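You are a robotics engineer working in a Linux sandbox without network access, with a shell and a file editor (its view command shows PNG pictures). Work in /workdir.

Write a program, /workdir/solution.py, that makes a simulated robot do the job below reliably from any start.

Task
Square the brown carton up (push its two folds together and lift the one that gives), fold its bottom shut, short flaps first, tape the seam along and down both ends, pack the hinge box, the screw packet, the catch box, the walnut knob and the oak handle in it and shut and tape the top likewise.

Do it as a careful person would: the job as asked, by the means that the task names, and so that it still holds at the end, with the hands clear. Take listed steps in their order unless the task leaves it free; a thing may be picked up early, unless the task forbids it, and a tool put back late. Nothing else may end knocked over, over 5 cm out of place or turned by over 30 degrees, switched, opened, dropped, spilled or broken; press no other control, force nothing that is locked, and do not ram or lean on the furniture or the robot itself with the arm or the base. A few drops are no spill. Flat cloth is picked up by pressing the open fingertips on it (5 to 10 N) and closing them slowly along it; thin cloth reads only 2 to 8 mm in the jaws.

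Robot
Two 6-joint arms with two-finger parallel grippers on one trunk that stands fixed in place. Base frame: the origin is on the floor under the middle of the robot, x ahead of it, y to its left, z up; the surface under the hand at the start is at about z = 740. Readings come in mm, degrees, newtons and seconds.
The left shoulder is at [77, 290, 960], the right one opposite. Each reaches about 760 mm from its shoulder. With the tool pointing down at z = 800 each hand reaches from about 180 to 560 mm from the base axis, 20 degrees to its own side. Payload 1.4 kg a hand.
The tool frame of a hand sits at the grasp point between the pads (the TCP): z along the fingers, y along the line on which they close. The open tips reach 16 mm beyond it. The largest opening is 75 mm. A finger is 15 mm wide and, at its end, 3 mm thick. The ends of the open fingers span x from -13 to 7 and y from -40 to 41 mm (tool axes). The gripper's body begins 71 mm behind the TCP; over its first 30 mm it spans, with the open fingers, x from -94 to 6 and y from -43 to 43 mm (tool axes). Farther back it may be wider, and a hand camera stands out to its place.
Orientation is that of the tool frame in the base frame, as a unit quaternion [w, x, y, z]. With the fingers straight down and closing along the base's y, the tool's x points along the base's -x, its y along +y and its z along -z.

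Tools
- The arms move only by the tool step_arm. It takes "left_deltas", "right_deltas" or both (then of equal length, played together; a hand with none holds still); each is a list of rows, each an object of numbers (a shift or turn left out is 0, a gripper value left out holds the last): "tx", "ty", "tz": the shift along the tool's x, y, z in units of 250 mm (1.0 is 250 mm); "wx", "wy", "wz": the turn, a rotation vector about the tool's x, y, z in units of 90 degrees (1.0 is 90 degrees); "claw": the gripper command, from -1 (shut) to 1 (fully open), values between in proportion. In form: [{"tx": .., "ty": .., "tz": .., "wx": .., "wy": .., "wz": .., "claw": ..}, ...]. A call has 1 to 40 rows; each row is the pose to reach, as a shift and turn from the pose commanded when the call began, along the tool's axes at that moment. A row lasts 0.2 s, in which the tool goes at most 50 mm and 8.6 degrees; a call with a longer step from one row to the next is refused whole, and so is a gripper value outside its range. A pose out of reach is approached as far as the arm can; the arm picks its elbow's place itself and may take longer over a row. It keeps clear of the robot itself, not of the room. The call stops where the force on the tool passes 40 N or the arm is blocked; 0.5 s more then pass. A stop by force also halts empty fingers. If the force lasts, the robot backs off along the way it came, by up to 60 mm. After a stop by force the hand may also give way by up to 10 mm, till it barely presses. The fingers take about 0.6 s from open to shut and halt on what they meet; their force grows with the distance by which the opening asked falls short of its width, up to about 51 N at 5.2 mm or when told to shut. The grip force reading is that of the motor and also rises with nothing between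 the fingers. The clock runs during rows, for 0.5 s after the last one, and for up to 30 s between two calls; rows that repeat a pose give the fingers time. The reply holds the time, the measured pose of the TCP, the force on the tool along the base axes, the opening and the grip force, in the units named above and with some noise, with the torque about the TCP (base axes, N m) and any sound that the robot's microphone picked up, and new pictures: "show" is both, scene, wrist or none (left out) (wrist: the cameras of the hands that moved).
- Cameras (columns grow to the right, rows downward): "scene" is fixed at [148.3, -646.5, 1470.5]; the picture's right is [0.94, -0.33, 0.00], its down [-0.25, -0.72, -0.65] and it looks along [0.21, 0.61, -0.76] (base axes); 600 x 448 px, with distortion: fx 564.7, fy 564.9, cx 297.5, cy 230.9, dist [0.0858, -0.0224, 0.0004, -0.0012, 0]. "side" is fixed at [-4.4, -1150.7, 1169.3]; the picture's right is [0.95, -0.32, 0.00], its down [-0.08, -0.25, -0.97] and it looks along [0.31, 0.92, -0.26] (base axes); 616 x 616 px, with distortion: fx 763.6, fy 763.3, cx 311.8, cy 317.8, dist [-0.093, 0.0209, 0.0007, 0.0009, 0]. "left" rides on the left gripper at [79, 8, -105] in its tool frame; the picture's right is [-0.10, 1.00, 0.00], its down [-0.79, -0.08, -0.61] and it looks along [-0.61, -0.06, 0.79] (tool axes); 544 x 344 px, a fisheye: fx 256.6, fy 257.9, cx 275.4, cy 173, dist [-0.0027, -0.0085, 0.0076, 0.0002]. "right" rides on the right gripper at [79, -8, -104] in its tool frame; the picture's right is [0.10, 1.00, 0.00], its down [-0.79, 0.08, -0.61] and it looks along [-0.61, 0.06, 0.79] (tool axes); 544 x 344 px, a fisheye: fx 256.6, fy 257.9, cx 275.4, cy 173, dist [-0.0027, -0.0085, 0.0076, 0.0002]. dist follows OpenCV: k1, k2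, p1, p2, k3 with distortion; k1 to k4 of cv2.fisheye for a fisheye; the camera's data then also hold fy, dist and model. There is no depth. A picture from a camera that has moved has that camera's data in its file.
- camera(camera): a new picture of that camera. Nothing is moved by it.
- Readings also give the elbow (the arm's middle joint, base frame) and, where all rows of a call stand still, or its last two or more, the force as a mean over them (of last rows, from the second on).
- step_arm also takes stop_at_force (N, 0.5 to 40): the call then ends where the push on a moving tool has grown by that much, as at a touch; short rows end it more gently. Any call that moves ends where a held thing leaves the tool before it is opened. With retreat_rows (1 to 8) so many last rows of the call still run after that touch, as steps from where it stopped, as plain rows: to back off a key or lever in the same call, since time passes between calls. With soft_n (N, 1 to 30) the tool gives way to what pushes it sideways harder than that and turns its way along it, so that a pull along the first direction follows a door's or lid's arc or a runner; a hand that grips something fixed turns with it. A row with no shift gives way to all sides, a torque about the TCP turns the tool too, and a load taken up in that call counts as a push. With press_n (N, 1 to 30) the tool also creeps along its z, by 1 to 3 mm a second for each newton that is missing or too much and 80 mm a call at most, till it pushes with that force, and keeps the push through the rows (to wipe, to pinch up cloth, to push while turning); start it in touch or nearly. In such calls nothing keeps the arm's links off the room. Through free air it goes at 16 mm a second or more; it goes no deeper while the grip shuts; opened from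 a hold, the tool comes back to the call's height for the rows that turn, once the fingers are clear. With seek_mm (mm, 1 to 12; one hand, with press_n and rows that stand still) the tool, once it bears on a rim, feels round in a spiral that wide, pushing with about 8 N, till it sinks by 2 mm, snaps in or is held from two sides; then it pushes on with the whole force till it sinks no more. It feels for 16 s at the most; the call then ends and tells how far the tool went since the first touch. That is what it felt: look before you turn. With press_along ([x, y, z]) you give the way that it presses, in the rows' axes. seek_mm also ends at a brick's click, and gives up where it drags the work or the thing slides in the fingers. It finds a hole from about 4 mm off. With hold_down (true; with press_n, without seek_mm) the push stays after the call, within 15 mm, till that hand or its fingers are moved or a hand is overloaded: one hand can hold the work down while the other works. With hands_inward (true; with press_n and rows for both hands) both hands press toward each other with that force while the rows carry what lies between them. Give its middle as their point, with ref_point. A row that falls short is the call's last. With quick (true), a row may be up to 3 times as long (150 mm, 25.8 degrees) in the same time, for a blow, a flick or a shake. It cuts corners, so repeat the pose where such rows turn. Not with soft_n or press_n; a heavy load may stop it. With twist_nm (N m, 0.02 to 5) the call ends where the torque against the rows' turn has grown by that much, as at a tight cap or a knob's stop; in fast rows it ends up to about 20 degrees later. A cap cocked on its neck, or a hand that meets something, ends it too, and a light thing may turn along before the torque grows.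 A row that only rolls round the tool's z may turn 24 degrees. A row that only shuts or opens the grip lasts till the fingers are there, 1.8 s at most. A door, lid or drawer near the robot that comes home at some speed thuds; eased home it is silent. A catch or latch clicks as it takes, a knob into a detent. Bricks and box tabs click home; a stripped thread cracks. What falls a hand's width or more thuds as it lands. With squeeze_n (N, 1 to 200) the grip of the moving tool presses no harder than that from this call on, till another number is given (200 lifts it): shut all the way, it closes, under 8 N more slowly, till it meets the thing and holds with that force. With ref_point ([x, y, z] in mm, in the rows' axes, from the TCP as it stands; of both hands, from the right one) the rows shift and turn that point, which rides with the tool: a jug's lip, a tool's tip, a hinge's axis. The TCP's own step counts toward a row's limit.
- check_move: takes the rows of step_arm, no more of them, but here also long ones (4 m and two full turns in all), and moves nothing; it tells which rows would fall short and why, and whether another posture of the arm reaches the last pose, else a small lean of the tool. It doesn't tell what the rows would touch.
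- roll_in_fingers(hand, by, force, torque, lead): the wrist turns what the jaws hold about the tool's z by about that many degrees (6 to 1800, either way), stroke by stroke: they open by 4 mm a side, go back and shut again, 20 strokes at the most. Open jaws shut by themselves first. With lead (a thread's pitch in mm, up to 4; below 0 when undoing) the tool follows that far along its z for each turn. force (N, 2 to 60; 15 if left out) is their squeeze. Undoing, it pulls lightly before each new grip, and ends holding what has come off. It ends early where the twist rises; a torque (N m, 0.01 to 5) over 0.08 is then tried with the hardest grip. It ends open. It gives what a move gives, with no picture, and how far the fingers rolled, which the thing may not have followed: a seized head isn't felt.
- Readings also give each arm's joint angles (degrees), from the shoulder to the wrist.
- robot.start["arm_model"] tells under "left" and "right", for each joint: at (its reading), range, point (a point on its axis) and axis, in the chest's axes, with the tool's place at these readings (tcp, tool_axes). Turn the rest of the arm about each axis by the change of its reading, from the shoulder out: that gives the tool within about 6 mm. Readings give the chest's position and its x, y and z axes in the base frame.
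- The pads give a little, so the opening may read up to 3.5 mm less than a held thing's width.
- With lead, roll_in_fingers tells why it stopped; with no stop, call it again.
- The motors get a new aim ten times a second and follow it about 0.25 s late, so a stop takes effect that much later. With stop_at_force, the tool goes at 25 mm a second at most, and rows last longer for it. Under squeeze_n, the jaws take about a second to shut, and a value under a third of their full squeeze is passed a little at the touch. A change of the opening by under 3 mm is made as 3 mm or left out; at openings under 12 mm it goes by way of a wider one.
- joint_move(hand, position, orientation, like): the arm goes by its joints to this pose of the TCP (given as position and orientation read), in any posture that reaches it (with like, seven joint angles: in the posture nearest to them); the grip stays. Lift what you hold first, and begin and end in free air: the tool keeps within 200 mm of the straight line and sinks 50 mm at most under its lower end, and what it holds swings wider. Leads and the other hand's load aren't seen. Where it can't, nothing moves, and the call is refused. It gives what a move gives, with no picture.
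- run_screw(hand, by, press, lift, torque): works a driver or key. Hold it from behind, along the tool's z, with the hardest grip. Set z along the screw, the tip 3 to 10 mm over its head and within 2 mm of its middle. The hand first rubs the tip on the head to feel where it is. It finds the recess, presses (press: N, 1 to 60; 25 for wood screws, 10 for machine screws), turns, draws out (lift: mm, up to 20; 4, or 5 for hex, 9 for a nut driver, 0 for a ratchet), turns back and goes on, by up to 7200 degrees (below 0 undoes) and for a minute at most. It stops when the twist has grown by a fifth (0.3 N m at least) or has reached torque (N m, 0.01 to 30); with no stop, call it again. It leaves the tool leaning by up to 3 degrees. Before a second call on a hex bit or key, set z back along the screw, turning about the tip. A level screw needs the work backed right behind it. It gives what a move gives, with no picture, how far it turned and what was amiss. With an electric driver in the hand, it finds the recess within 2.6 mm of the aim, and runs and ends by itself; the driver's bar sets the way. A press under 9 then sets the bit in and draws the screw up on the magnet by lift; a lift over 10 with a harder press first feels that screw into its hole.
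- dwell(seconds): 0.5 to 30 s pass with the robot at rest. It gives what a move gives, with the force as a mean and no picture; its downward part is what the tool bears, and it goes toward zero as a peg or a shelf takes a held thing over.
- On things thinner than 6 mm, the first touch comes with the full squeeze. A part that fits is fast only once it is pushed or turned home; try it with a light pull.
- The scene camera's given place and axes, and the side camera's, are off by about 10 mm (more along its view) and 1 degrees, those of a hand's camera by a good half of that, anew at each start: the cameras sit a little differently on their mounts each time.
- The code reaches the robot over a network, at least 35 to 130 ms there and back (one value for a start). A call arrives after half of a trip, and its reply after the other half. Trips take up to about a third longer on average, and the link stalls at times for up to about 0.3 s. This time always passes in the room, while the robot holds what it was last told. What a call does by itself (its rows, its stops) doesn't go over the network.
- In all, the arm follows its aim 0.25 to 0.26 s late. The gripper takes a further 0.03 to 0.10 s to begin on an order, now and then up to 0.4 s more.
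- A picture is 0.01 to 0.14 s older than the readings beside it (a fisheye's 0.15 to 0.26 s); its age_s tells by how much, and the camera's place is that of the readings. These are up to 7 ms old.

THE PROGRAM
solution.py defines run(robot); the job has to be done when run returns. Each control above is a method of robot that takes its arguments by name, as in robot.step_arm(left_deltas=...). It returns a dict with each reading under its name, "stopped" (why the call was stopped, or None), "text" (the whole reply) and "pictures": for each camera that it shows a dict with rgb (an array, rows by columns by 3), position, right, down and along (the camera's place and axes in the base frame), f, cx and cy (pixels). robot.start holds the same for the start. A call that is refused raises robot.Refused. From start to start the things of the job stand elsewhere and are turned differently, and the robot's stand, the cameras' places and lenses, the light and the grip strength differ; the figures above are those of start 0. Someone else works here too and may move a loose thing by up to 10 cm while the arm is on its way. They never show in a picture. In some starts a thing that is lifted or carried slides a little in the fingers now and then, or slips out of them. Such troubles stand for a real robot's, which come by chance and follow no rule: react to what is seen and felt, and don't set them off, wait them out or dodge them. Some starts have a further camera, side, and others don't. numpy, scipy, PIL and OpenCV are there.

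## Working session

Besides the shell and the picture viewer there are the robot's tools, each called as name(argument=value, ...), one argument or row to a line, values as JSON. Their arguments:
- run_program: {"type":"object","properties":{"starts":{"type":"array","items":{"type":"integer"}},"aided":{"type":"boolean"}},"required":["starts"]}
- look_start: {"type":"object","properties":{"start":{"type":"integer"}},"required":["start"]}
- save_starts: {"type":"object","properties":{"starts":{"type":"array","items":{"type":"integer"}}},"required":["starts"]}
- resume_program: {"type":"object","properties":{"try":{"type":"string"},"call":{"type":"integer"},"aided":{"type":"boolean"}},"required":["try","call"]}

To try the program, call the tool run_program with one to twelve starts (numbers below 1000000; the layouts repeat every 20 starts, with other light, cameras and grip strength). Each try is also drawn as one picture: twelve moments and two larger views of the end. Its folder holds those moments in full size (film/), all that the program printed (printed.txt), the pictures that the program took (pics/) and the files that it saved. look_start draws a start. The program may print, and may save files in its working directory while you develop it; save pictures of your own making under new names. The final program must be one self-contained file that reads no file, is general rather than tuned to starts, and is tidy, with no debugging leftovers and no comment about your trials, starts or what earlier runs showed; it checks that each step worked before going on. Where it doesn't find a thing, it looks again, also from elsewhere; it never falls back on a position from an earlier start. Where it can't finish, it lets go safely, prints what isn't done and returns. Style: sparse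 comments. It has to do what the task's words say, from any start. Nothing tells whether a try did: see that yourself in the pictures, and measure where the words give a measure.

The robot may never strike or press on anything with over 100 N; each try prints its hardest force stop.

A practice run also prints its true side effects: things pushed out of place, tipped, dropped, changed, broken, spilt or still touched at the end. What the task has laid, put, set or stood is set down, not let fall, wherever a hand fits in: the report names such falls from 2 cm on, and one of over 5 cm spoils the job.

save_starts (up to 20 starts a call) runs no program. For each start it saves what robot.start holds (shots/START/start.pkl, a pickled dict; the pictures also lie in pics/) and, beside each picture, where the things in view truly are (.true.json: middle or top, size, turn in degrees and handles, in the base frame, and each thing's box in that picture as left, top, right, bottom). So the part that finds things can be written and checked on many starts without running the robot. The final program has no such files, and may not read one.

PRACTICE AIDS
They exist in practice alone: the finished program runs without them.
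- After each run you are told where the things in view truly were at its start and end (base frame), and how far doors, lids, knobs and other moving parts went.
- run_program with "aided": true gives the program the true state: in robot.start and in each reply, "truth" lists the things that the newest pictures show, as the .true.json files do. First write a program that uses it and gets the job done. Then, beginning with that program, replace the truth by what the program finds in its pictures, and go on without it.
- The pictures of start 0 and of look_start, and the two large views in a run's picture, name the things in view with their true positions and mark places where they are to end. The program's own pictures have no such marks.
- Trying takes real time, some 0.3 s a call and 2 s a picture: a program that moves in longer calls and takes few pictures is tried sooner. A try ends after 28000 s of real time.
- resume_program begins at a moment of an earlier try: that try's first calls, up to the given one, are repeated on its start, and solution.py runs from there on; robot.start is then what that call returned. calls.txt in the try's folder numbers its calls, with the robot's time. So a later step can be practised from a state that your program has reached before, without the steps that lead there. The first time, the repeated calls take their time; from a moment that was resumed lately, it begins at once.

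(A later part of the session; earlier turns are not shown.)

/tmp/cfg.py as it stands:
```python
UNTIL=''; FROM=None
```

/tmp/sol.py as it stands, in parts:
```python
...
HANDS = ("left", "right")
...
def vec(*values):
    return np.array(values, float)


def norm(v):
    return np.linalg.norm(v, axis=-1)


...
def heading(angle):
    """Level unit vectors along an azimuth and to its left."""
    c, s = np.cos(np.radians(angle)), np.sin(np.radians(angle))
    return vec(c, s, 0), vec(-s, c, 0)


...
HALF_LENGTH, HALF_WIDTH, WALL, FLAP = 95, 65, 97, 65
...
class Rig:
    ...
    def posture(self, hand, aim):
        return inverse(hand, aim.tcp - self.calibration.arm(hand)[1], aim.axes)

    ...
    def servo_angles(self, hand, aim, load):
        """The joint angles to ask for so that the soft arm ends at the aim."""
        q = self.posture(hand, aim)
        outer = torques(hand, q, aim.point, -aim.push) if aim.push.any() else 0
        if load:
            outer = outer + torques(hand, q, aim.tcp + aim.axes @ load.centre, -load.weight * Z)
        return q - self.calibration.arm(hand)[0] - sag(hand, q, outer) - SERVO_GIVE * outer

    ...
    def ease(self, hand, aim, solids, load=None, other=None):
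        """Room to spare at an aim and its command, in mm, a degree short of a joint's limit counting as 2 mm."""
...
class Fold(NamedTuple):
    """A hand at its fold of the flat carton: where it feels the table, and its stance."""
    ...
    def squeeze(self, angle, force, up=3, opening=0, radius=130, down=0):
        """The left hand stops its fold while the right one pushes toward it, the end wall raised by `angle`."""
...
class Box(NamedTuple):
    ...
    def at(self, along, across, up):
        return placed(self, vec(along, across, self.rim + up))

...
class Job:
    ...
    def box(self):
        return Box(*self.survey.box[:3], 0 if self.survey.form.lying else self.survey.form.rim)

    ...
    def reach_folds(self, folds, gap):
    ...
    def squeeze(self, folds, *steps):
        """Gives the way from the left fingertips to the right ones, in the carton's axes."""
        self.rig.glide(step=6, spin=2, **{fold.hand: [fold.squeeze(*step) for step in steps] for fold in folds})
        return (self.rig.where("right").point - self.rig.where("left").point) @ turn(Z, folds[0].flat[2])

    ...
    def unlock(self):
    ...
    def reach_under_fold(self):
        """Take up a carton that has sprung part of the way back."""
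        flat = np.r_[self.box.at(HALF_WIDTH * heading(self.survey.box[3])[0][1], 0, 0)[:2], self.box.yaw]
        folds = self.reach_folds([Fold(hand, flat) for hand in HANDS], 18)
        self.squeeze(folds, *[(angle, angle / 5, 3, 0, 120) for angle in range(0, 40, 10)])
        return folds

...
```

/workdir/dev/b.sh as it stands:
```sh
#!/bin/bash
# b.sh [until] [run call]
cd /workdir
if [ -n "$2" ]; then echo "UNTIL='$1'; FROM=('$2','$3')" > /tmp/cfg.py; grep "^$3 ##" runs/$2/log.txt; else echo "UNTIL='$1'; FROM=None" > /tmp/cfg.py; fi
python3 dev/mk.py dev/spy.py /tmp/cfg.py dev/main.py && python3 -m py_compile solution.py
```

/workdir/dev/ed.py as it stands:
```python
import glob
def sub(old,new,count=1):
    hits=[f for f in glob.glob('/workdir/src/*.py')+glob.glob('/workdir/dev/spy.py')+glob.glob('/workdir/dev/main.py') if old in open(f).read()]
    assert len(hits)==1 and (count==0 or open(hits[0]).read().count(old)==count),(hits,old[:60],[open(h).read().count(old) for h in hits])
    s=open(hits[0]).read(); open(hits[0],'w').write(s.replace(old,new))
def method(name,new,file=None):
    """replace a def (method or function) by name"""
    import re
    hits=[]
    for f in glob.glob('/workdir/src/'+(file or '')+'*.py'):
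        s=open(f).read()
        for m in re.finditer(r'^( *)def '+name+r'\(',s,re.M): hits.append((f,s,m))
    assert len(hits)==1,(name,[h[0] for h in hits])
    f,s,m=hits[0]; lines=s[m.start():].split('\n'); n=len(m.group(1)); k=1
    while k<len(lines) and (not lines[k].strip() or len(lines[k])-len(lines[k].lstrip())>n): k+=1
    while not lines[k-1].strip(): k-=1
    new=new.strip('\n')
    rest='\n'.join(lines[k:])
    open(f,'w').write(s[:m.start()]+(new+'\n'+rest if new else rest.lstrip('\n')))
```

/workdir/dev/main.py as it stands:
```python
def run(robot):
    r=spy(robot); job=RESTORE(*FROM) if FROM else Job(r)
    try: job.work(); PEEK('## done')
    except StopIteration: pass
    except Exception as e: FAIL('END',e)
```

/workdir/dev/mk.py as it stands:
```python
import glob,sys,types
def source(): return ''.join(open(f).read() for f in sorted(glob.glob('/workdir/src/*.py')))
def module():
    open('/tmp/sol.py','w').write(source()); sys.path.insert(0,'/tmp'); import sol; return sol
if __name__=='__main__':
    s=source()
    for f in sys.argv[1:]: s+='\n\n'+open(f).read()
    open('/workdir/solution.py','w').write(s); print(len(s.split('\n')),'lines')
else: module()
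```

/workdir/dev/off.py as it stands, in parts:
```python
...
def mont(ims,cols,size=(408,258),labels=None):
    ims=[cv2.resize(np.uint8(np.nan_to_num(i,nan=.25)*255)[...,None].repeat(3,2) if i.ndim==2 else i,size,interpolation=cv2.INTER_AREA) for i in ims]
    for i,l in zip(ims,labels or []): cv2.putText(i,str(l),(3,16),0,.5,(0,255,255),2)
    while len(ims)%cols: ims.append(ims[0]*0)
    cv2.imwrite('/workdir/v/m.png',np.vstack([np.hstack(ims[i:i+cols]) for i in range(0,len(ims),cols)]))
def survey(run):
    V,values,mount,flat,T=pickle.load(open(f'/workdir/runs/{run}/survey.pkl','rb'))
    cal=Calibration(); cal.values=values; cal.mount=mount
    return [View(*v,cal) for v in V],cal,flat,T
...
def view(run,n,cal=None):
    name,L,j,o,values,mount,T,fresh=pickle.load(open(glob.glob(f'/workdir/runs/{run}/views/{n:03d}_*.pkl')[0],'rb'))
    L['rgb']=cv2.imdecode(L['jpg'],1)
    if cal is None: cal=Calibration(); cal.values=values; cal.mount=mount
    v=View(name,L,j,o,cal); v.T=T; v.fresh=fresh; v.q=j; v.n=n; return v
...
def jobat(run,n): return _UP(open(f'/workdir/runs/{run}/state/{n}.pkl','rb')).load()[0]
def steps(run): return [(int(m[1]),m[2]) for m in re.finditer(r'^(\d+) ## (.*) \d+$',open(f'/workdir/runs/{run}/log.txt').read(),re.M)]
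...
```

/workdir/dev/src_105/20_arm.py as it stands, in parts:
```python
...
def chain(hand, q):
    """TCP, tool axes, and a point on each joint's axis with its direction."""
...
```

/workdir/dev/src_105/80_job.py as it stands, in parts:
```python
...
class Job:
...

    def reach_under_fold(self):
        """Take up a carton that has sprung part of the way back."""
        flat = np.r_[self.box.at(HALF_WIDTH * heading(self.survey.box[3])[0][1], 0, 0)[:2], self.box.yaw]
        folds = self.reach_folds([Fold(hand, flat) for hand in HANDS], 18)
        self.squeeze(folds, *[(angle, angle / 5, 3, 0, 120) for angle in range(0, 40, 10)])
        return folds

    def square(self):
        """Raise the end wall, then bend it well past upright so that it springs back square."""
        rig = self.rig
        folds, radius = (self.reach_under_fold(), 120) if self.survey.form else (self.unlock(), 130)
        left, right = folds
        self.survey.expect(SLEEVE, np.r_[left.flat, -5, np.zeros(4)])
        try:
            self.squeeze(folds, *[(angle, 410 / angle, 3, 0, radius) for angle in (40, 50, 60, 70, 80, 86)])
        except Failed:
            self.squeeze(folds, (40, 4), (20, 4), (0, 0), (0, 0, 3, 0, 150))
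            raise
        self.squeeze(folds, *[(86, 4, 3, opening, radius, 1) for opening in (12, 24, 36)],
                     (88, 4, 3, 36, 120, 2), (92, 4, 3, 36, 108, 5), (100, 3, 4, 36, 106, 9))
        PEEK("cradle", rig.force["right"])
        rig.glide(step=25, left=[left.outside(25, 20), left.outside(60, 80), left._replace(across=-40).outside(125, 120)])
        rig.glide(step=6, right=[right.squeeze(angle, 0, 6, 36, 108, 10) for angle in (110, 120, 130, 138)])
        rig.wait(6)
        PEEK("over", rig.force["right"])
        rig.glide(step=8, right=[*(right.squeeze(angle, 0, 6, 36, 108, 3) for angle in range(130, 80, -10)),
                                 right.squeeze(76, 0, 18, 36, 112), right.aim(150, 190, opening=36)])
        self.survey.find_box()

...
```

```bash
cd /workdir && sed -n '1,/^class Box/p' src/70_moves.py
```

```text
# ---------------------------------------------------------------- hand poses about the carton

SIDE = {"left": 1, "right": -1}


class Fold(NamedTuple):
    """A hand at its fold of the flat carton: where it feels the table, and its stance."""

    hand: str
    flat: np.ndarray
    floor: float = 2
    tilt: float = 42
    swing: float = 0
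    across: float = 0

    def aim(self, along, up, push=0 * Z, opening=0, steeper=0):
        side = SIDE[self.hand]
        R = lean(self.flat[2] + 90 - 90 * side, self.tilt - steeper, -90 * side) @ turn(Y, -self.swing)
        lower_tip = placed(self.flat, vec(along, self.across, self.floor + up))
        return Aim(lower_tip + R[:, 1] * np.sign(R[2, 1]) * opening / 2, R, opening, push)

    def outside(self, gap, up):
        return self.aim(65 - SIDE[self.hand] * (160 + gap), up)

    def squeeze(self, angle, force, up=3, opening=0, radius=130, down=0):
        """The left hand stops its fold while the right one pushes toward it, the end wall raised by `angle`."""
        c, s, _ = heading(angle)[0]
        line = vec(189 + 130 * c, 0, 130 * s)
        push = turn(Z, self.flat[2]) @ line * force / norm(line)
        if self.hand == "left":
            return self.aim(-95, 0, push * (1, 1, 0) - (2 + force / 4) * Z)
        return self.aim(95 + radius * c, up + radius * s, -push - down * Z, opening, np.interp(angle, (90, 140), (0, 22)))


class Box(NamedTuple):
```

View /workdir/runs/105_start130/film.png

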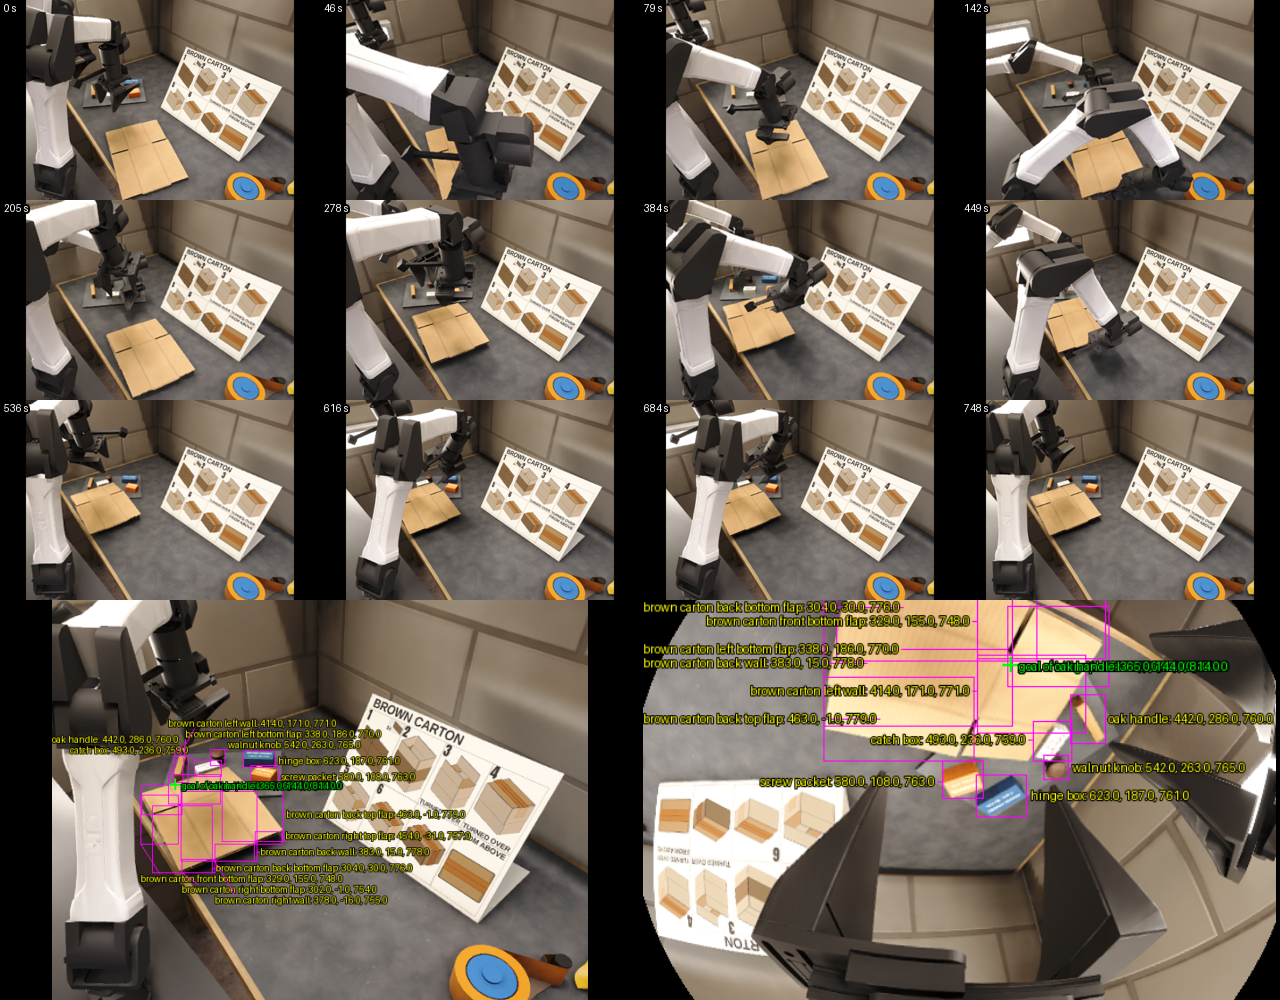

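```bash
cd /workdir && sed -n 1,62p src/20_arm.py; for r in runs/100_* runs/105_*; do echo $r $(grep -h "thirty" $r/log.txt | cut -c1-100) $(grep " flat \[" $r/log.txt | tail -1); done; sed -n 84,89p runs/105_start130/calls.txt
```

```text
# ---------------------------------------------------------------- arm kinematics

SHOULDER = {"left": vec(60, 300, 960), "right": vec(60, -300, 960)}
UPPER, FORE, WRIST, FORE_BEND = 264, 252.2, 74, 13.76
GRASP_POINT = vec(44, 0, 166.3)
TIP = 16
LIMITS = np.array([[-140, -88, 22, -88, -88, -118], [140, 118, 175, 88, 88, 118]], float)
FLANGE = np.array([[0, 0, 1], [0, 1, 0], [-1, 0, 0]], float)


def chain(hand, q):
    """TCP, tool axes, and a point on each joint's axis with its direction."""
    out, side = heading(q[0])
    angles = np.radians([q[1], q[1] + q[2] - FORE_BEND, q[1] + q[2] + q[3]])
    links = vec(UPPER, FORE, WRIST)[:, None] * (np.sin(angles)[:, None] * out + np.cos(angles)[:, None] * Z)
    points = SHOULDER[hand] + np.cumsum([0 * out, 20 * out, *links, 0 * out], axis=0)
    pitched = turn(Z, q[0]) @ turn(Y, q[1] + q[2] + q[3] - 90)
    R = pitched @ turn(Z, q[4]) @ turn(X, q[5]) @ FLANGE
    return points[4] + R @ GRASP_POINT, R, points, np.array([Z, side, side, side, pitched[:, 2], R[:, 2]])


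def forward(hand, q):
    return chain(hand, q)[:2]


def inverse(hand, p, R):
    """Joint angles for a pose; beyond reach the elbow angle runs on below its limit."""
    w = p - R @ GRASP_POINT - SHOULDER[hand]
    az = azimuth(w)
    m = turn(Z, -az) @ R @ FLANGE.T
    pitch = np.arctan2(-m[2, 0], m[0, 0])
    r, z = np.hypot(w[0], w[1]) - 20 - WRIST * np.cos(pitch), w[2] + WRIST * np.sin(pitch)
    excess = max(0, np.hypot(r, z) - (UPPER + FORE - 1))
    d = max(np.hypot(r, z) - excess, 20)
    lift = np.degrees(np.arctan2(r, z) - np.arccos((UPPER ** 2 + d * d - FORE ** 2) / (2 * UPPER * d)))
    elbow = 180 + FORE_BEND - np.degrees(np.arccos((UPPER ** 2 + FORE ** 2 - d * d) / (2 * UPPER * FORE)))
    return vec(az, lift, elbow - excess, wrap(np.degrees(pitch) + 90 - lift - elbow),
               np.degrees(np.arcsin(np.clip(m[1, 0], -1, 1))), np.degrees(np.arctan2(-m[1, 2], m[1, 1])))


def joint_margin(q):
    return min((q - LIMITS[0]).min(), (LIMITS[1] - q).min())


FINGER_BALLS = np.array([[0, 2, 12, 4], [-5, 4, -10, 9], [-15, 7, -34, 14], [-48, 5, -48, 12], [-4, 13, -61, 10],
                         [-80, 6, -66, 13]], float)
HAND_BALLS = np.array([[-12, 26, -88, 17], [-12, -26, -88, 17], [-75, 26, -88, 17], [-75, -26, -88, 17],
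                       [-40, 0, -130, 30], [82, 0, -114, 17]], float)
ARM_RADII = vec(35, 37, 52, 35, 35, 35, 55, 42, 42, 42, 55, 50)
BALL_RADII = np.r_[FINGER_BALLS[:, 3], FINGER_BALLS[:, 3], HAND_BALLS[:, 3], ARM_RADII]


def balls(hand, q, opening):
    """Centres of spheres that cover an arm, from the fingertips to its foot."""
    p, R, points, axes = chain(hand, q)
    finger = FINGER_BALLS[:, :3] + opening / 2 * Y
    t = vec(0, 0.25, 0.5, 0.75)[:, None]
    return np.vstack([p + np.vstack([finger, finger * (1, -1, 1), HAND_BALLS[:, :3]]) @ R.T,
                      points[4] + 10 * axes[4], points[4] + 66 * axes[4], points[3] + t * (points[2] - points[3]),
                      points[2] + t * (points[1] - points[2]), points[1], points[0] - 60 * Z])
runs/100_start120 142 thirty 7.68 [304.2 1.2 64.3] [-2.1 12.1 4.8] [ 1.5 -11. 4.2] 126 flat [401. -87.9 -79.8] 0.97
runs/100_start121 69 thirty 8.28 [299.6 2.2 71.5] [ 0.5 12.7 6. ] [ 2.6 -12.4 2.8] 54 flat [ 419.6 -116.2 -92.9] 0.97
runs/100_start122 89 thirty 6.80 [303.4 -1.3 65.7] [-2.1 12.1 5.7] [ 2. -11.8 3.4] 74 flat [ 395.2 -109. -86.7] 0.99
runs/100_start123 89 thirty 7.04 [302.8 -0.8 68.2] [ 3. 12.2 4.4] [ -3.8 -11.4 3.6] 73 flat [ 368.5 -110.4 -105.8] 0.92
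runs/100_start124 88 thirty 9.51 [299. -0.1 71.4] [ 0.6 10.9 3.5] [ -0.3 -11. 4.2] 72 flat [ 417.8 -106.1 -87.1] 0.96
runs/100_start126 112 thirty 8.35 [300.3 -7.9 69.7] [ 4.7 10.3 5.7] [ -2.2 -10.4 3.9] 97 flat [ 365.4 -165.6 -104.6] 0.91
runs/100_start128 90 thirty 6.47 [302.1 -1.6 67.7] [ 1. 10.8 4.3] [ 2.3 -10.5 2.4] 74 flat [ 443.1 -110.1 -88.3] 0.99
runs/100_start129 102 thirty 7.84 [303.8 -0.8 65.8] [ 1.4 12.3 5.7] [ 0.4 -12.3 3.6] 86 flat [357.7 -67. -95.5] 0.95
runs/105_start125 90 thirty 6.70 [301.6 -0.5 70.8] [ 1.8 10.9 5. ] [ -0.3 -10.7 2.6] 74 flat [ 401.7 -107.7 -94.5] 0.99
runs/105_start130 86 thirty 5.87 [302.1 -2.2 67.1] [ 2.2 13. 4.6] [ -1.7 -11.2 2.3] 71 flat [ 391.6 -188.9 -106.2] 0.94
runs/105_start131 88 thirty 8.26 [304.3 0.9 65.5] [-0.1 13.1 6. ] [ 1.7 -13.3 4.3] 73 flat [ 383.8 -107.8 -88.2] 0.97
runs/105_start132 75 thirty 7.20 [302.4 -2.4 70. ] [ 5.4 10.9 7. ] [ -2.5 -11.8 4.4] 59 flat [ 392.5 -130.9 -106.6] 0.94
runs/105_start133 87 thirty 7.11 [302.1 0.1 68.1] [ 3.8 11.9 5.6] [ -1.5 -10.2 3.9] 71 flat [ 442.6 -151.7 -96.4] 0.99
runs/105_start134 102 thirty 7.97 [302. -5.7 68. ] [ 2.8 11.8 5.1] [ -0.7 -12.4 3. ] 87 flat [ 378. -189.1 -94.6] 0.92
runs/105_start135 90 thirty 6.64 [301.2 -0.2 68. ] [-1. 10.3 5.1] [ 1.8 -11.6 3.6] 74 flat [ 396.3 -110.1 -86.8] 1.00
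runs/105_start136 101 thirty 9.13 [297.8 -3.1 69.9] [ 0. 10.7 5.4] [ -0.2 -11.1 4.2] 85 flat [353.7 -66.2 -93.9] 0.93
runs/105_start137 87 thirty 8.35 [303.1 -0.1 66.3] [ 1.1 11.2 4.6] [ 1.1 -12.4 3.9] 72 flat [405.9 -70.8 -89.5] 1.00
runs/105_start138 88 thirty 5.47 [301.6 -5.2 68.2] [-1.3 11.1 6.2] [ -1.5 -10.8 2.2] 72 flat [ 436.8 -133.4 -99.1] 0.93
runs/105_start139 90 thirty 8.67 [300.9 -0.1 72.2] [ 3.6 11. 6.5] [ -2.4 -10.2 3.6] 74 flat [ 355.1 -166.7 -103. ] 0.98
84 173.6 s step_arm
85 175.2 s step_arm
86 178.8 s step_arm
87 181.8 s step_arm
88 188.2 s step_arm
89 190.9 s step_arm
```

```bash
cd /workdir && sed -n 62,83p src/20_arm.py; cat > /tmp/t.py <<'EOF'
from off import *
for run,flat in (('105_start130',(391.6,-188.9,-106.2)),('105_start139',(355.1,-166.7,-103)),('100_start120',(401,-87.9,-79.8))):
    J=jobat(run,steps(run)[1][0]); R=J.rig
    for h in HANDS:
      for a in (0,30,50,60,86) if h=='right' else (0,):
        aim=Fold(h,vec(*flat)).squeeze(a,410/max(a,14)); q=R.posture(h,aim)
        p,Rm,pts,ax=chain(h,q); Jm=np.c_[np.cross(ax,p-pts)/1000,ax]; A=np.linalg.inv(Jm)[:3]
        print(run[-3:],h,a,q,R.servo_angles(h,aim,None)-q,norm(A.T),round(R.ease(h,aim,R.room['body'])))
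EOF
dev/py /tmp/t.py; grep -n "stopped" runs/100_start120/log.txt | cut -c1-150; grep -B8 "stopped" runs/100_start120/log.txt | cut -c1-130 | head -30
```

```text
                      points[2] + t * (points[1] - points[2]), points[1], points[0] - 60 * Z])


SERVO_GIVE = np.degrees(1 / vec(320, 380, 330, 13.5, 13.5, 11))
GEAR_GIVE = vec(0.04, 0.04, 0.06, 0.3, 0.3, 0.3)
GEAR_PLAY = vec(0.08, 0, 0, 0.1, 0.1, 0.1)


def torques(hand, q, point, force):
    _, _, points, axes = chain(hand, q)
    return np.cross(axes, point - points) @ force / 1000


def sag(hand, q, outer=0):
    """How far the joints yield beyond their encoders to the arm's weight and to outer torques."""
    _, R, points, axes = chain(hand, q)
    centres = np.array([(points[1] + points[2]) / 2, (points[2] + points[3]) / 2, (points[3] + points[4]) / 2,
                        points[4] + 20 * R[:, 2], points[4] + R @ vec(10, 0, 80)])
    weights = np.triu(np.ones((6, 5)), -1) * vec(12, 9, 4.5, 4, 7)
    moments = np.einsum("jm,jmk->jk", weights, centres - points[:, None]) / 1000
    torque = outer + axes[:, 1] * moments[:, 0] - axes[:, 0] * moments[:, 1]
    return GEAR_GIVE * torque + GEAR_PLAY * np.tanh(torque / 0.1)
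130 left 0 [-34.3  73.4  51.   40.  -39.5 -23.7] [-2.8 -0.  -0.1 -7.8 -9.8 -6.4] [ 1.9  6.3 12.2  6.9  0.5  2.4] 50
130 right 0 [-41.7  48.3 102.9  50.   37.2 -32.7] [ 1.7  0.4  0.6 10.  19.3  6.7] [2.8 3.8 5.6 4.5 1.  3.2] 40
130 right 30 [-39.1  37.1 104.6  57.7  38.  -29.7] [ 0.7  0.2 -0.1  1.7  8.9  3.7] [2.8 3.8 5.5 4.6 0.9 3.4] 49
130 right 50 [-34.7  30.  106.7  59.2  39.4 -24.2] [ 0.4  0.1 -0.3 -0.7  5.6  2.9] [2.9 3.8 5.4 4.7 0.8 3.6] 51
130 right 60 [-31.7  26.9 108.   58.7  40.2 -20.5] [ 0.3  0.1 -0.4 -1.3  4.8  2.6] [3.  3.9 5.4 4.7 0.7 3.8] 53
130 right 86 [-22.2  20.9 111.9  52.6  41.7  -8.1] [ 0.2  0.1 -0.5 -2.2  3.3  2.3] [3.1 3.9 5.2 5.  0.3 4.1] 67
139 left 0 [-34.6  56.1  87.6  18.  -38.5 -28.1] [ -2.6  -0.2  -0.7 -11.7 -11.   -2. ] [2.2 4.  6.5 4.7 0.7 2.7] 69
139 right 0 [-38.2  45.8 109.4  45.7  37.3 -32.3] [ 1.4  0.5  0.9 13.5 18.   7.1] [2.9 3.8 5.3 4.6 1.1 3.5] 19
139 right 30 [-35.5  34.  111.1  53.9  38.2 -29.1] [0.5 0.2 0.2 5.3 7.7 3.3] [3.  3.9 5.2 4.7 1.  3.6] 41
139 right 50 [-30.7  26.6 113.   55.7  39.6 -23.2] [ 0.1  0.2 -0.1  3.   4.3  2.2] [3.1 3.9 5.2 4.8 0.8 3.9] 51
139 right 60 [-27.5  23.3 114.2  55.2  40.4 -19.2] [ 0.1  0.1 -0.1  2.4  3.4  1.9] [3.1 3.9 5.1 4.9 0.7 4. ] 53
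139 right 86 [-17.4  17.2 117.8  48.9  41.8  -5.9] [-0.1  0.1 -0.2  1.5  1.9  1.4] [3.2 4.  5.  5.1 0.2 4.3] 67
120 left 0 [-26.1  43.2 117.8  -9.  -32.6 -44.7] [ -2.4  -0.6  -1.5 -15.6  -6.4  -2.6] [2.7 3.9 4.9 4.5 1.3 2.8] 90
120 right 0 [-15.   64.2  69.6  67.2  37.3 -32.4] [ 2.9  0.1  0.6  9.5 14.4  4.9] [2.2 4.6 8.3 5.2 0.8 2.6] 15
120 right 30 [-13.   54.5  72.3  72.7  38.  -29.9] [ 1.6 -0.1  0.   1.5  4.3  2.4] [2.3 4.5 8.  5.1 0.8 2.7] 20
120 right 50 [ -9.4  48.   75.8  73.   39.1 -25.6] [ 1.2 -0.2 -0.2 -0.9  1.1  1.6] [2.3 4.3 7.6 5.  0.7 2.9] 24
120 right 60 [ -7.1  45.   77.9  72.1  39.7 -22.7] [ 1.1 -0.2 -0.2 -1.5  0.3  1.4] [2.3 4.2 7.4 4.9 0.6 2.9] 27
120 right 86 [  0.4  38.9  84.1  65.8  41.2 -13.1] [ 0.9 -0.2 -0.3 -2.3 -1.1  1.1] [2.4 4.1 6.8 4.9 0.4 3.2] 41
19:66   > stopped in row 6 (left hand): the force on the tool passed its limit at 41 N (the readings are from after the stop); the commanded pose is n
20:66 FAILED square the carton a move ended early: stopped in row 6 (left hand): the force on the tool passed its limit at 41 N (the readings are from
36:112   > stopped in row 5 (left hand): the force on the tool passed its limit at 40 N (the readings are from after the stop); the commanded pose is 
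37:112 FAILED square the carton a move ended early: stopped in row 5 (left hand): the force on the tool passed its limit at 40 N (the readings are fro
168:378   > heard: thud ; stopped in row 10 (left hand): the held thing left the tool; the commanded pose is now the measured one
50 screw packet [326.1 117.4 110.    9. ] 0.73 0.99 
50 ## square the carton 148
55 flat [ 321.1 -128.3  -79.1] 0.95 
55 room to square -14.39
55 flat goal [400. -90. -80.] 13.02
55 stances [(30, 0, 0, 14), (15, 0, 0, 15)]
62 still there 0.92 0.82
64 floor 1.12 5.42 [-1.7  5.4 11.8] [ 0.1 -0.8  0.9] 0.00 0.00
66   > stopped in row 6 (left hand): the force on the tool passed its limit at 41 N (the readings are from after the stop); the co
66 FAILED square the carton a move ended early: stopped in row 6 (left hand): the force on the tool passed its limit at 41 N (the 
--
80 flat goal [400. -90. -80.] 13.02
80 stances [(15, 0, 0, 15), (15, 0, 0, 15)]
87 still there 0.92 0.86
92 floor 1.02 -0.45 [-0.7  2.2  5.5] [-1.  -0.2  2.1] 0.00 0.00
100 flat [400.6 -89.4 -79.7] 0.99 
100 room to square 13.02
107 still there 0.90 0.70
110 floor -0.03 -1.13 [-2.3  5.1  9.5] [-1.5  0.2  5. ] 0.00 0.00
112   > stopped in row 5 (left hand): the force on the tool passed its limit at 40 N (the readings are from after the stop); the c
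112 FAILED square the carton a move ended early: stopped in row 5 (left hand): the force on the tool passed its limit at 40 N (the
--
371 box [ 396.7 -132.4  -47.4    0.6    0.1    1.4   -8.4   -4.9] 0.91  
371 room to work 17.38
371 ## pack the walnut knob 1482
371 grasp walnut knob [-8.4 36.   0.   0. ] 38.81
372 grasp walnut knob [-8.4 36.   0.   0. ] 38.81
374 close [394.2 250.9 -22.9   4.7] 0.63 0.64 
374 grasp walnut knob [-8.4 36.   0.   0. ] 36.89
376 held 36.60 [ 0.3 -0.3  0.4]
```

```bash
cd /workdir && cat > /tmp/e.py <<'EOF'
from ed import *
method('reach_under_fold','''    def regain_fold(self):
        """Take a carton that has sprung part of the way back by its raised fold; gives the fold's angle too."""
        skew = self.survey.box[3]
        flat, angle = np.r_[self.box.at(HALF_WIDTH * heading(skew)[0][1], 0, 0)[:2], self.box.yaw], max(86 + skew, 0)
        folds = self.reach_folds([Fold(hand, flat) for hand in HANDS], 18)
        self.squeeze(folds, (angle, 0, 3, 0, 148), (angle, 0))
        return folds, angle
''')
sub('''        folds, radius = (self.reach_under_fold(), 120) if self.survey.form else (self.unlock(), 130)
''','''        folds, reached = self.regain_fold() if self.survey.form else (self.unlock(), 38)
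''')
sub('''*[(angle, 410 / angle, 3, 0, radius) for angle in (40, 50, 60, 70, 80, 86)])''','''*[(angle, 510 / (angle + 13)) for angle in np.linspace(reached, 86, 9)])''')
sub('''(86, 4, 3, opening, radius, 1)''','''(86, 4, 3, opening, 130, 1)''')
EOF
dev/py /tmp/e.py; dev/b.sh "turn the bottom up" 105_start130 101
```

```text
101 ## square the carton 365
2299 lines
```

resume_program(
  try="105_start130",
  call=101,
)

```text
start 130: the program ran to its end; ended at 650 s after 168 calls; force stops 1, the hardest at 40 N; side effects: none; picture: runs/106_start130/film.png
truly, at the start (base frame, mm): brown carton middle [390.0, -185.0, 742.0], turned -111.0 degrees; hinge box middle [609.0, 149.0, 761.0], turned -39.0 degrees; brown carton inside top [350.0, -169.0, 808.0], turned -111.0 degrees; screw packet middle [562.0, 67.0, 763.0], turned -28.0 degrees; catch box middle [476.0, 125.0, 759.0], turned -35.0 degrees; walnut knob middle [517.0, 210.0, 765.0], turned -123.0 degrees; oak handle middle [420.0, 216.0, 760.0], turned -117.0 degrees; brown carton left bottom flap middle [329.0, -128.0, 748.0], turned to 0.0 degrees (shut 90.0, open 0.0); brown carton front bottom flap middle [314.0, -155.0, 742.0], turned to 0.0 degrees (shut 90.0, open 0.0); brown carton left wall middle [401.0, -157.0, 748.0], turned to 2.0 degrees (shut 90.0, open 0.0); brown carton back bottom flap middle [266.0, -276.0, 750.0], turned to 0.0 degrees (shut 90.0, open 0.0); brown carton left top flap middle [473.0, -185.0, 748.0], turned to 0.0 degrees (shut 90.0, open 0.0); brown carton back wall middle [342.0, -306.0, 750.0], turned to 178.0 degrees (shut 90.0, open 0.0); brown carton front top flap middle [465.0, -214.0, 742.0], turned to 0.0 degrees (shut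 90.0, open 0.0); brown carton right bottom flap middle [259.0, -305.0, 744.0], turned to -0.0 degrees (shut 90.0, open 0.0); brown carton right wall middle [331.0, -334.0, 744.0], turned to 2.0 degrees (shut 90.0, open 0.0)
truly, at the end (base frame, mm): brown carton middle [371.0, -42.0, 742.0], turned -124.0 degrees; hinge box middle [609.0, 149.0, 761.0], turned -39.0 degrees; brown carton inside top [336.0, -19.0, 809.0], turned -124.0 degrees; screw packet middle [561.0, 46.0, 763.0], turned -28.0 degrees; catch box middle [477.0, 125.0, 759.0], turned -35.0 degrees; walnut knob middle [518.0, 211.0, 765.0], turned -123.0 degrees; oak handle middle [420.0, 217.0, 760.0], turned -117.0 degrees; brown carton back bottom flap middle [238.0, -94.0, 802.0], turned to 0.1 degrees (shut 90.0, open 0.0); brown carton back wall middle [306.0, -139.0, 802.0], turned to 154.1 degrees (shut 90.0, open 0.0); brown carton left bottom flap middle [327.0, 32.0, 774.0], turned to 0.1 degrees (shut 90.0, open 0.0); brown carton back top flap middle [374.0, -184.0, 802.0], turned to 0.1 degrees (shut 90.0, open 0.0); brown carton front bottom flap middle [303.0, 3.0, 742.0], turned to 0.5 degrees (shut 90.0, open 0.0); brown carton right bottom flap middle [221.0, -127.0, 770.0], turned to -0.2 degrees (shut 90.0, open 0.0); brown carton left wall middle [391.0, -11.0, 774.0], turned to 25.9 degrees (shut 90.0, open 0.0); brown carton right wall middle [285.0, -170.0, 770.0], turned to 25.9 degrees (shut 90.0, open 0.0); brown carton right top flap middle [350.0, -213.0, 771.0], turned to 0.9 degrees (shut 90.0, open 0.0)
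truly, parts that move: brown carton left bottom flap turns from 90 (shut) to 0 (open) degrees: 0 at the start, 0 to 0.1 on the way, 0.1 at the end; brown carton front bottom flap turns from 90 (shut) to 0 (open) degrees: 0 at the start, 0 to 0.6 on the way, 0.5 at the end; brown carton left wall turns from 90 (shut) to 0 (open) degrees: 2 at the start, 2 to 75.1 on the way, 25.9 at the end; brown carton back bottom flap turns from 90 (shut) to 0 (open) degrees: 0 at the start, 0 to 0.1 on the way, 0.1 at the end; brown carton left top flap turns from 90 (shut) to 0 (open) degrees: 0 at the start, 0 to 1 on the way, 0.4 at the end; brown carton back wall turns from 90 (shut) to 0 (open) degrees: 178 at the start, 104.9 to 178 on the way, 154.1 at the end; brown carton front top flap turns from 90 (shut) to 0 (open) degrees: 0 at the start, 0 to 0.4 on the way, -0 at the end; brown carton right bottom flap turns from 90 (shut) to 0 (open) degrees: -0 at the start, -0.2 to -0 on the way, -0.2 at the end
FAILED 134 square the carton the carton does not rest as it should
FAILED 177 square the carton the carton does not rest as it should
FAILED 193 square the carton a move ended early: out of reach
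FAILED 209 square the carton a move ended early: out of reach
FAILED 225 square the carton a move ended early: out of reach
FAILED 241 square the carton a move ended early: out of reach
FAILED 257 square the carton a move ended early: out of reach
FAILED 269 END could not square the carton
```

```bash
cd /workdir && cut -c1-200 runs/106_start130/log.txt | head -20; echo; sed -n '/## fold the long/,$p' runs/105_start135/log.txt | cut -c1-210 | head -48; echo; sed -n '/## tape/,$p' runs/105_start136/log.txt | cut -c1-250 | head -30
```

```text
101 ## square the carton 337
108 still there 0.87 0.76
111 floor -0.15 1.19 [-0.5  2.2  4.8] [-0.4 -2.6  7.7] 0.00 0.00
116 cradle [-2.3 -0.9  0.3]
119 over [-1.9 -1.2  1.2]
125 box [ 391.7 -115.2 -105.6  -11.1    5.9    6.3    9.3   -7.3] 0.44  
134 box [ 392.7 -114.3 -105.    -9.9    6.5    9.5   15.6    5.7] 0.37  
134 FAILED square the carton the carton does not rest as it should [('square', 1669), ('find_box', 1177)]
134 failed [[1.5, -0.5, 0.3], [-0.02, 0.01, 0.0], [-0.6, -0.7, -1.5], [-0.03, 0.02, 0.01]]
134 ## find the carton again 508
145 identify (162, True, array([388., -83., -16.,  -3.,   2.,  -3.,   9.,  -1.]), 0.5) (162, True, array([ 397., -103., -105.,  -59.,   -3.,    4.,   -0.,   -9.]), 0.81) (162, True, array([ 397., -103
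145 ## square the carton 549
152 still there 0.62 0.45
155 floor 0.01 -0.10 [0.2 0.3 4.1] [-0.3 -5.4  9.5] 0.00 0.00
159 cradle [-0.1 -1.2  0.7]
162 over [-2.  -1.   0.3]
168 box [ 320.1 -107.7 -122.7   -9.4   11.9    9.9   31.   -23.6] 0.35  
177 box [ 321.4 -108.  -123.7   -8.2   11.1    9.7   31.7  -22.3] 0.36  
177 FAILED square the carton the carton does not rest as it should [('square', 1669), ('find_box', 1177)]
177 failed [[1.6, -0.3, 0.7], [0.02, 0.0, -0.01], [-0.6, -1.9, -0.8], [0.0, 0.03, -0.02]]

140 ## fold the long bottom flaps 596
146 still there 0.75 0.73
148 pressed [-1.5 20.7  5.1] [ -2.8 -23.7   4.9] [-1.5  1.2 11.4] [-0.1  0.3 13.3]
154 box [ 396.7 -201.9  -49.2   -4.    52.4   90.    50.3   90. ] 0.85  
154 room to work 22.39
154 ## turn the tape gun 675
154 shift [ 415.4 -535.5  384.6    0. ] 23.68 (1, 1) [ 0.3  0.  -1. ]
156 gun [ 415. -534.  344.    0.] 0.94 0.94 False [ 419. -548.   10.    0.] 0.54 0.33 False 
158 gun held 21.60 [ 1.1 -0.4  2.4]
159   > stopped in row 17 (right hand): the held thing left the tool; the commanded pose is now the measured one
159 FAILED turn the tape gun what the right hand held slipped out [('shift_gun', 1848), ('glide', 734), ('play', 743), ('send', 784)]
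159 failed [[0.0, -0.4, 1.0], [-0.01, -0.01, 0.0], [-0.2, 1.3, -0.8], [-0.01, 0.02, 0.04]]
159 ## find the carton again 703
172 identify (162, False, array([ 397., -202.,  -50.,   -3.,   52.,   90.,   51.,   90.]), 0.79)  
174 gun [ 421. -535.   12.    0.] 0.55 1.09 True [ 427. -535.   12. -180.] 0.88 0.87 False 
178 gun [ 418. -537.   12.    0.] 0.89 1.47 True [ 421. -532.   15.   90.] 0.43 0.69 False 
178 room to work 22.39
178 ## turn the tape gun 759
178 shift [ 418.2 -536.7   27.4    0. ] 23.68 (1, 1) [ 0.3  0.  -1. ]
180 gun [ 419. -538.   11.    0.] 0.86 0.95 False [ 416. -534.  363.    0.] 0.57 0.72 False 
182 gun held 21.60 [-0.9 -0.1  0.3]
188 gun laid 1 [ 0.1 -0.7 -3.9]
191 room to work 22.39
191 ## tape the bottom 799
194 gun [ 417. -542.   27.    0.] 0.72 1.08 True 
196 gun held 21.60 [-0.3  1.5  1.9]
201 still there 0.86 0.86
203   > heard: thud ; stopped in row 33 (right hand): the held thing left the tool; the commanded pose is now the measured one
203 FAILED tape the bottom what the right hand held slipped out [('tape', 1973), ('start_tape', 1913), ('travel', 882), ('glide', 734), ('play', 743), ('send', 784)]
203 failed [[0.6, -1.3, 4.8], [-0.07, -0.1, 0.01], [-0.7, -1.0, 0.1], [-0.04, 0.02, 0.0]]
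203 ## find the carton again 858
217 identify (162, False, array([ 396., -201.,  -50.,   -2.,   49.,   90.,   51.,   90.]), 0.75)  
219 gun 
221 gun [ 779. -546.  163.  -90.] 0.72 0.72 False [ 753. -559.  173. -180.] 0.52 0.56 False 
225 gun [ 746. -560.  174. -180.] 0.51 0.75 False [ 775. -548.  164.  -90.] 0.53 0.52 False 
230 gun [ 750. -563.  174. -180.] 0.58 0.88 False [ 750. -565.  175. -180.] 0.57 0.88 False 
236 gun [ 748. -560.  174. -180.] 0.59 0.76 False [ 748. -570.  178. -180.] 0.44 0.61 False 
238 gun 
240 gun [ 616. -800.   66. -180.] 0.38 0.51 False [ 609. -823.   10.  -90.] 0.30 0.42 False 
245 gun [ 427. -869.  175. -180.] 0.41 0.75 False [ 427. -868.  175. -180.] 0.42 0.74 False 
249 gun [ 440. -999.  277. -180.] 0.60 0.60 False [  443. -1003.   267.    90.] 0.53 0.53 False 
256 gun [  455. -1002.   262.    90.] 0.20 0.19 False 
258 gun 
260 gun [ 756. -520.  159. -180.] 0.70 0.31 False 
264 gun [ 775. -532.  157.  -90.] 0.68 0.77 False [ 986. -535.    3.   90.] 0.36 0.33 False 
268 gun [ 746. -561.  175. -180.] 0.50 0.74 False [ 777. -565.  179.  -90.] 0.48 0.59 False 
275 gun [ 750. -562.  173. -180.] 0.60 0.96 False [ 750. -563.  174. -180.] 0.59 0.95 False 
277 gun [ 738. -582.  184.  -90.] 0.69 0.69 False [ 754. -806.   52. -180.] 0.46 0.62 False 

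175 ## tape the bottom 792
178 gun [ 374. -555.   16.    0.] 0.89 1.08 True 
180 gun held 21.90 [0.  0.5 1.5]
185 still there 0.90 0.71
187   > heard: thud ; stopped in row 37 (right hand): the held thing left the tool; the commanded pose is now the measured one
187 FAILED tape the bottom what the right hand held slipped out [('tape', 1973), ('start_tape', 1913), ('travel', 882), ('glide', 734), ('play', 743), ('send', 784)]
187 failed [[1.2, -1.0, 4.4], [-0.08, -0.03, 0.02], [-0.3, 0.3, 0.9], [0.03, 0.02, 0.02]]
187 ## find the carton again 882
200 identify (162, False, array([ 401., -150.,  -43.,   -3.,   55.,   90.,   52.,   90.]), 0.9)  
202 gun [ 566. -733.   37.  -90.] 0.40 0.41 False 
207 gun [ 448. -847.  185.   90.] 0.48 0.65 False [ 435. -848.  186. -180.] 0.46 0.57 False 
211 gun [ 375. -851.  181.  -90.] 0.36 0.63 False [ 388. -849.  180.  -90.] 0.35 0.50 False 
217 gun [ 387. -978.  274.  -90.] 0.54 0.56 False [ 356. -806.  102.   90.] 0.45 0.55 False 
219 gun [ 726. -529.  159.  -90.] 0.52 0.65 False [ 725. -533.  163.  -90.] 0.51 0.61 False 
224 gun [ 767. -480.  126.    0.] 0.93 1.75 True [ 771. -483.  127. -180.] 0.69 1.02 True 
224 room to work 15.03
224 ## turn the tape gun 1034
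224 shift [ 450.5 -444.1   81.4    0. ] -456.47 (1, 1) [-0.3  0.  -0.9]
224 swing [-70. -70.  56. -25.  80.] -118.49
225 FAILED turn the tape gun a pose is out of the right arm's reach [('shift_gun', 1844), ('swing_gun', 1865), ('travel', 882), ('glide', 723), ('order', 712)]
225 failed [[-0.2, 1.9, -1.2], [-0.05, -0.03, -0.01], [1.4, -0.5, -0.3], [-0.01, -0.02, 0.01]]
225 ## find the carton again 1043
236 identify (162, False, array([ 402., -150.,  -43.,   -3.,   53.,   90.,   47.,   90.]), 0.87)  
236 room to work 13.85
236 ## turn the tape gun 1074
236 shift [ 450.5 -444.1   81.4    0. ] -456.47 (1, 1) [-0.3  0.  -0.9]
236 swing [-70. -70.  56. -25.  80.] -118.49
237 FAILED turn the tape gun a pose is out of the right arm's reach [('shift_gun', 1844), ('swing_gun', 1865), ('travel', 882), ('glide', 723), ('order', 712)]
237 failed [[1.1, -1.5, 1.0], [0.03, 0.02, 0.0], [-0.5, -0.1, 0.8], [0.04, 0.03, -0.01]]
237 ## find the carton again 1078
```

```bash
cd /workdir && for r in $(ls -d runs/0[5-9]* runs/1*); do grep -H "FAILED.*right hand held" $r/log.txt 2>/dev/null | sed "s/runs.//; s/.log.txt//; s/what the right hand held slipped out//; s/, [0-9]*)//g; s/[(']//g; s/, glide.*//" ; done; ls -d runs/* | wc -l; sed -n 44,70p src/60_survey.py; sed -n '/def find_gun/,/def note_gun/p' src/60_survey.py
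```

```text
071_start28:410 FAILED tape the top  [tape, travel
073_start18:190 FAILED tape the bottom  [tape, lay_tape, travel
073_start25:566 FAILED tape the bottom  [tape, lay_tape, travel
079_start57:177 FAILED tape the bottom  [tape, start_tape, travel
088_start73:430 FAILED tape the top  [tape, start_tape, travel
089_start106:246 FAILED tape the bottom  [tape, start_tape, travel
089_start112:149 FAILED tape the bottom  [tape, start_tape, travel
089_start112:476 FAILED put the tape gun back  [shift_gun
089_start116:211 FAILED tape the bottom  [tape, start_tape, travel
099_start116:223 FAILED tape the bottom  [tape, start_tape, travel
105_start135:159 FAILED turn the tape gun  [shift_gun
105_start135:203 FAILED tape the bottom  [tape, start_tape, travel
105_start136:187 FAILED tape the bottom  [tape, start_tape, travel
181
def share_on(masks, views, points):
    """The share of the points that fall on a mask in at least one view."""
    return np.max([sample(np.float32(mask), project(view.lens, view.pose, points))
                   for view, mask in zip(views, masks)], axis=0).mean()


def match_gun(views, near, span, rolls):
    """The gun's likeliest state, how much of its blue outline agrees, and whether enough is seen to be sure."""
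    blue, orange, matches = cues_of(views, "blue"), cues_of(views, "orange"), [(0, None, 0, False)]
    bluish = [cv2.dilate(np.uint8(cue > 0.4), np.ones((9, 9), np.uint8)) for cue in blue]
    for roll in rolls:
        for turns in np.array_split(range(0, 360, 8), 2 if roll else 3):
            state, contrast = search(gun_shape, np.r_[near[:2], 0, roll], views, blue, span, 8, turns)
            if contrast < 0.35:
                continue
            state[:3], agreement = refine(lambda place: gun_shape([*place, roll]), state[:3], (20, 20, 10), views, blue)
            tape = search(roll_shape, state, views, orange, 6, 6)[1]
            spine = on_gun(state, np.linspace((-140, -17, 29), (40, -17, 29), 7))
            seen = (2 * share_on(bluish, views, spine[:4]) + share_on([view.clear for view in views], views, spine[4:])) / 3
            sure = seen > 0.9 and (agreement > max(0.5, 0.9 - tape) and tape > 0.2 or agreement > 0.8 and roll == 0)
            matches.append(((agreement + tape) * seen, state, agreement, sure))
    LOG("gun", *[f"{a.round()} {b:.2f} {_:.2f} {c}" for _, a, b, c in sorted(matches[1:], key=lambda m: -m[0])[:2]], WHERE("blue tape gun"))
    return max(matches, key=lambda match: match[0])[1:]


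class Survey:
    """Finds the things on the table and keeps the rig's obstacles up to date."""
    def find_gun(self):
        """Look for the tape gun to the right of the carton, or where it lay before, whichever way up."""
        right, back = heading(self.wall[2])
        first, rolls = (placed(self.flat, 65 * X) + 350 * right, [0]) if self.gun is None else (placed(self.gun, 0 * Z), GUN_RESTS)
        for shift in (0 * Z, 150 * back, -120 * back, 150 * right, -200 * right, 130 * (back - right), 150 * (back + right)):
            target = first + shift
            for count in (1, 2, 2, 3):
                state, agreement, sure = match_gun(self.overlook("right", target, count), target, 200, rolls)
                if count > 1 and sure:
                    self.note_gun(state)
                    return
                if agreement < 0.35:
                    break
                target = placed(state, -60 * X)
        raise Failed("the tape gun was not found")

    def note_gun(self, state):
```

```bash
cd /workdir && cat > /tmp/t.py <<'EOF'
from off import *
ims=[view('105_start135',n).lens['rgb'][...,::-1] for n in (217,221,229,275)]+[view('105_start136',n).lens['rgb'][...,::-1] for n in (200,224)]
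mont(ims,3,(500,340),[217,221,229,275,200,224])
EOF
ls runs/105_start135/views | awk -F_ '$1>200 && $1<280' | tr '\n' ' '; dev/py /tmp/t.py
```

```text
201_scene.pkl 208_right.pkl 210_right.pkl 213_left.pkl 216_left.pkl 217_scene.pkl 219_right.pkl 221_right.pkl 223_right.pkl 225_right.pkl 227_right.pkl 230_right.pkl 232_right.pkl 234_right.pkl 236_right.pkl 238_right.pkl 240_right.pkl 243_right.pkl 245_right.pkl 247_right.pkl 249_right.pkl 251_right.pkl 254_right.pkl 256_right.pkl 258_right.pkl 260_right.pkl 262_right.pkl 264_right.pkl 266_right.pkl 268_right.pkl 270_right.pkl 273_right.pkl 275_right.pkl 277_right.pkl 279_right.pkl Traceback (most recent call last):
  File "/tmp/t.py", line 2, in <module>
    ims=[view('105_start135',n).lens['rgb'][...,::-1] for n in (217,221,229,275)]+[view('105_start136',n).lens['rgb'][...,::-1] for n in (200,224)]
         ~~~~^^^^^^^^^^^^^^^^^^
  File "/workdir/dev/off.py", line 29, in view
    name,L,j,o,values,mount,T,fresh=pickle.load(open(glob.glob(f'/workdir/runs/{run}/views/{n:03d}_*.pkl')[0],'rb'))
                                                     ~~~~~~~~~~~~~~~~~~~~~~~~~~~~~~~~~~~~~~~~~~~~~~~~~~~~~^^^
IndexError: list index out of range
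```

```bash
cd /workdir && sed -i 's/229/230/g' /tmp/t.py && dev/py /tmp/t.py
```

```text
(no output)
```

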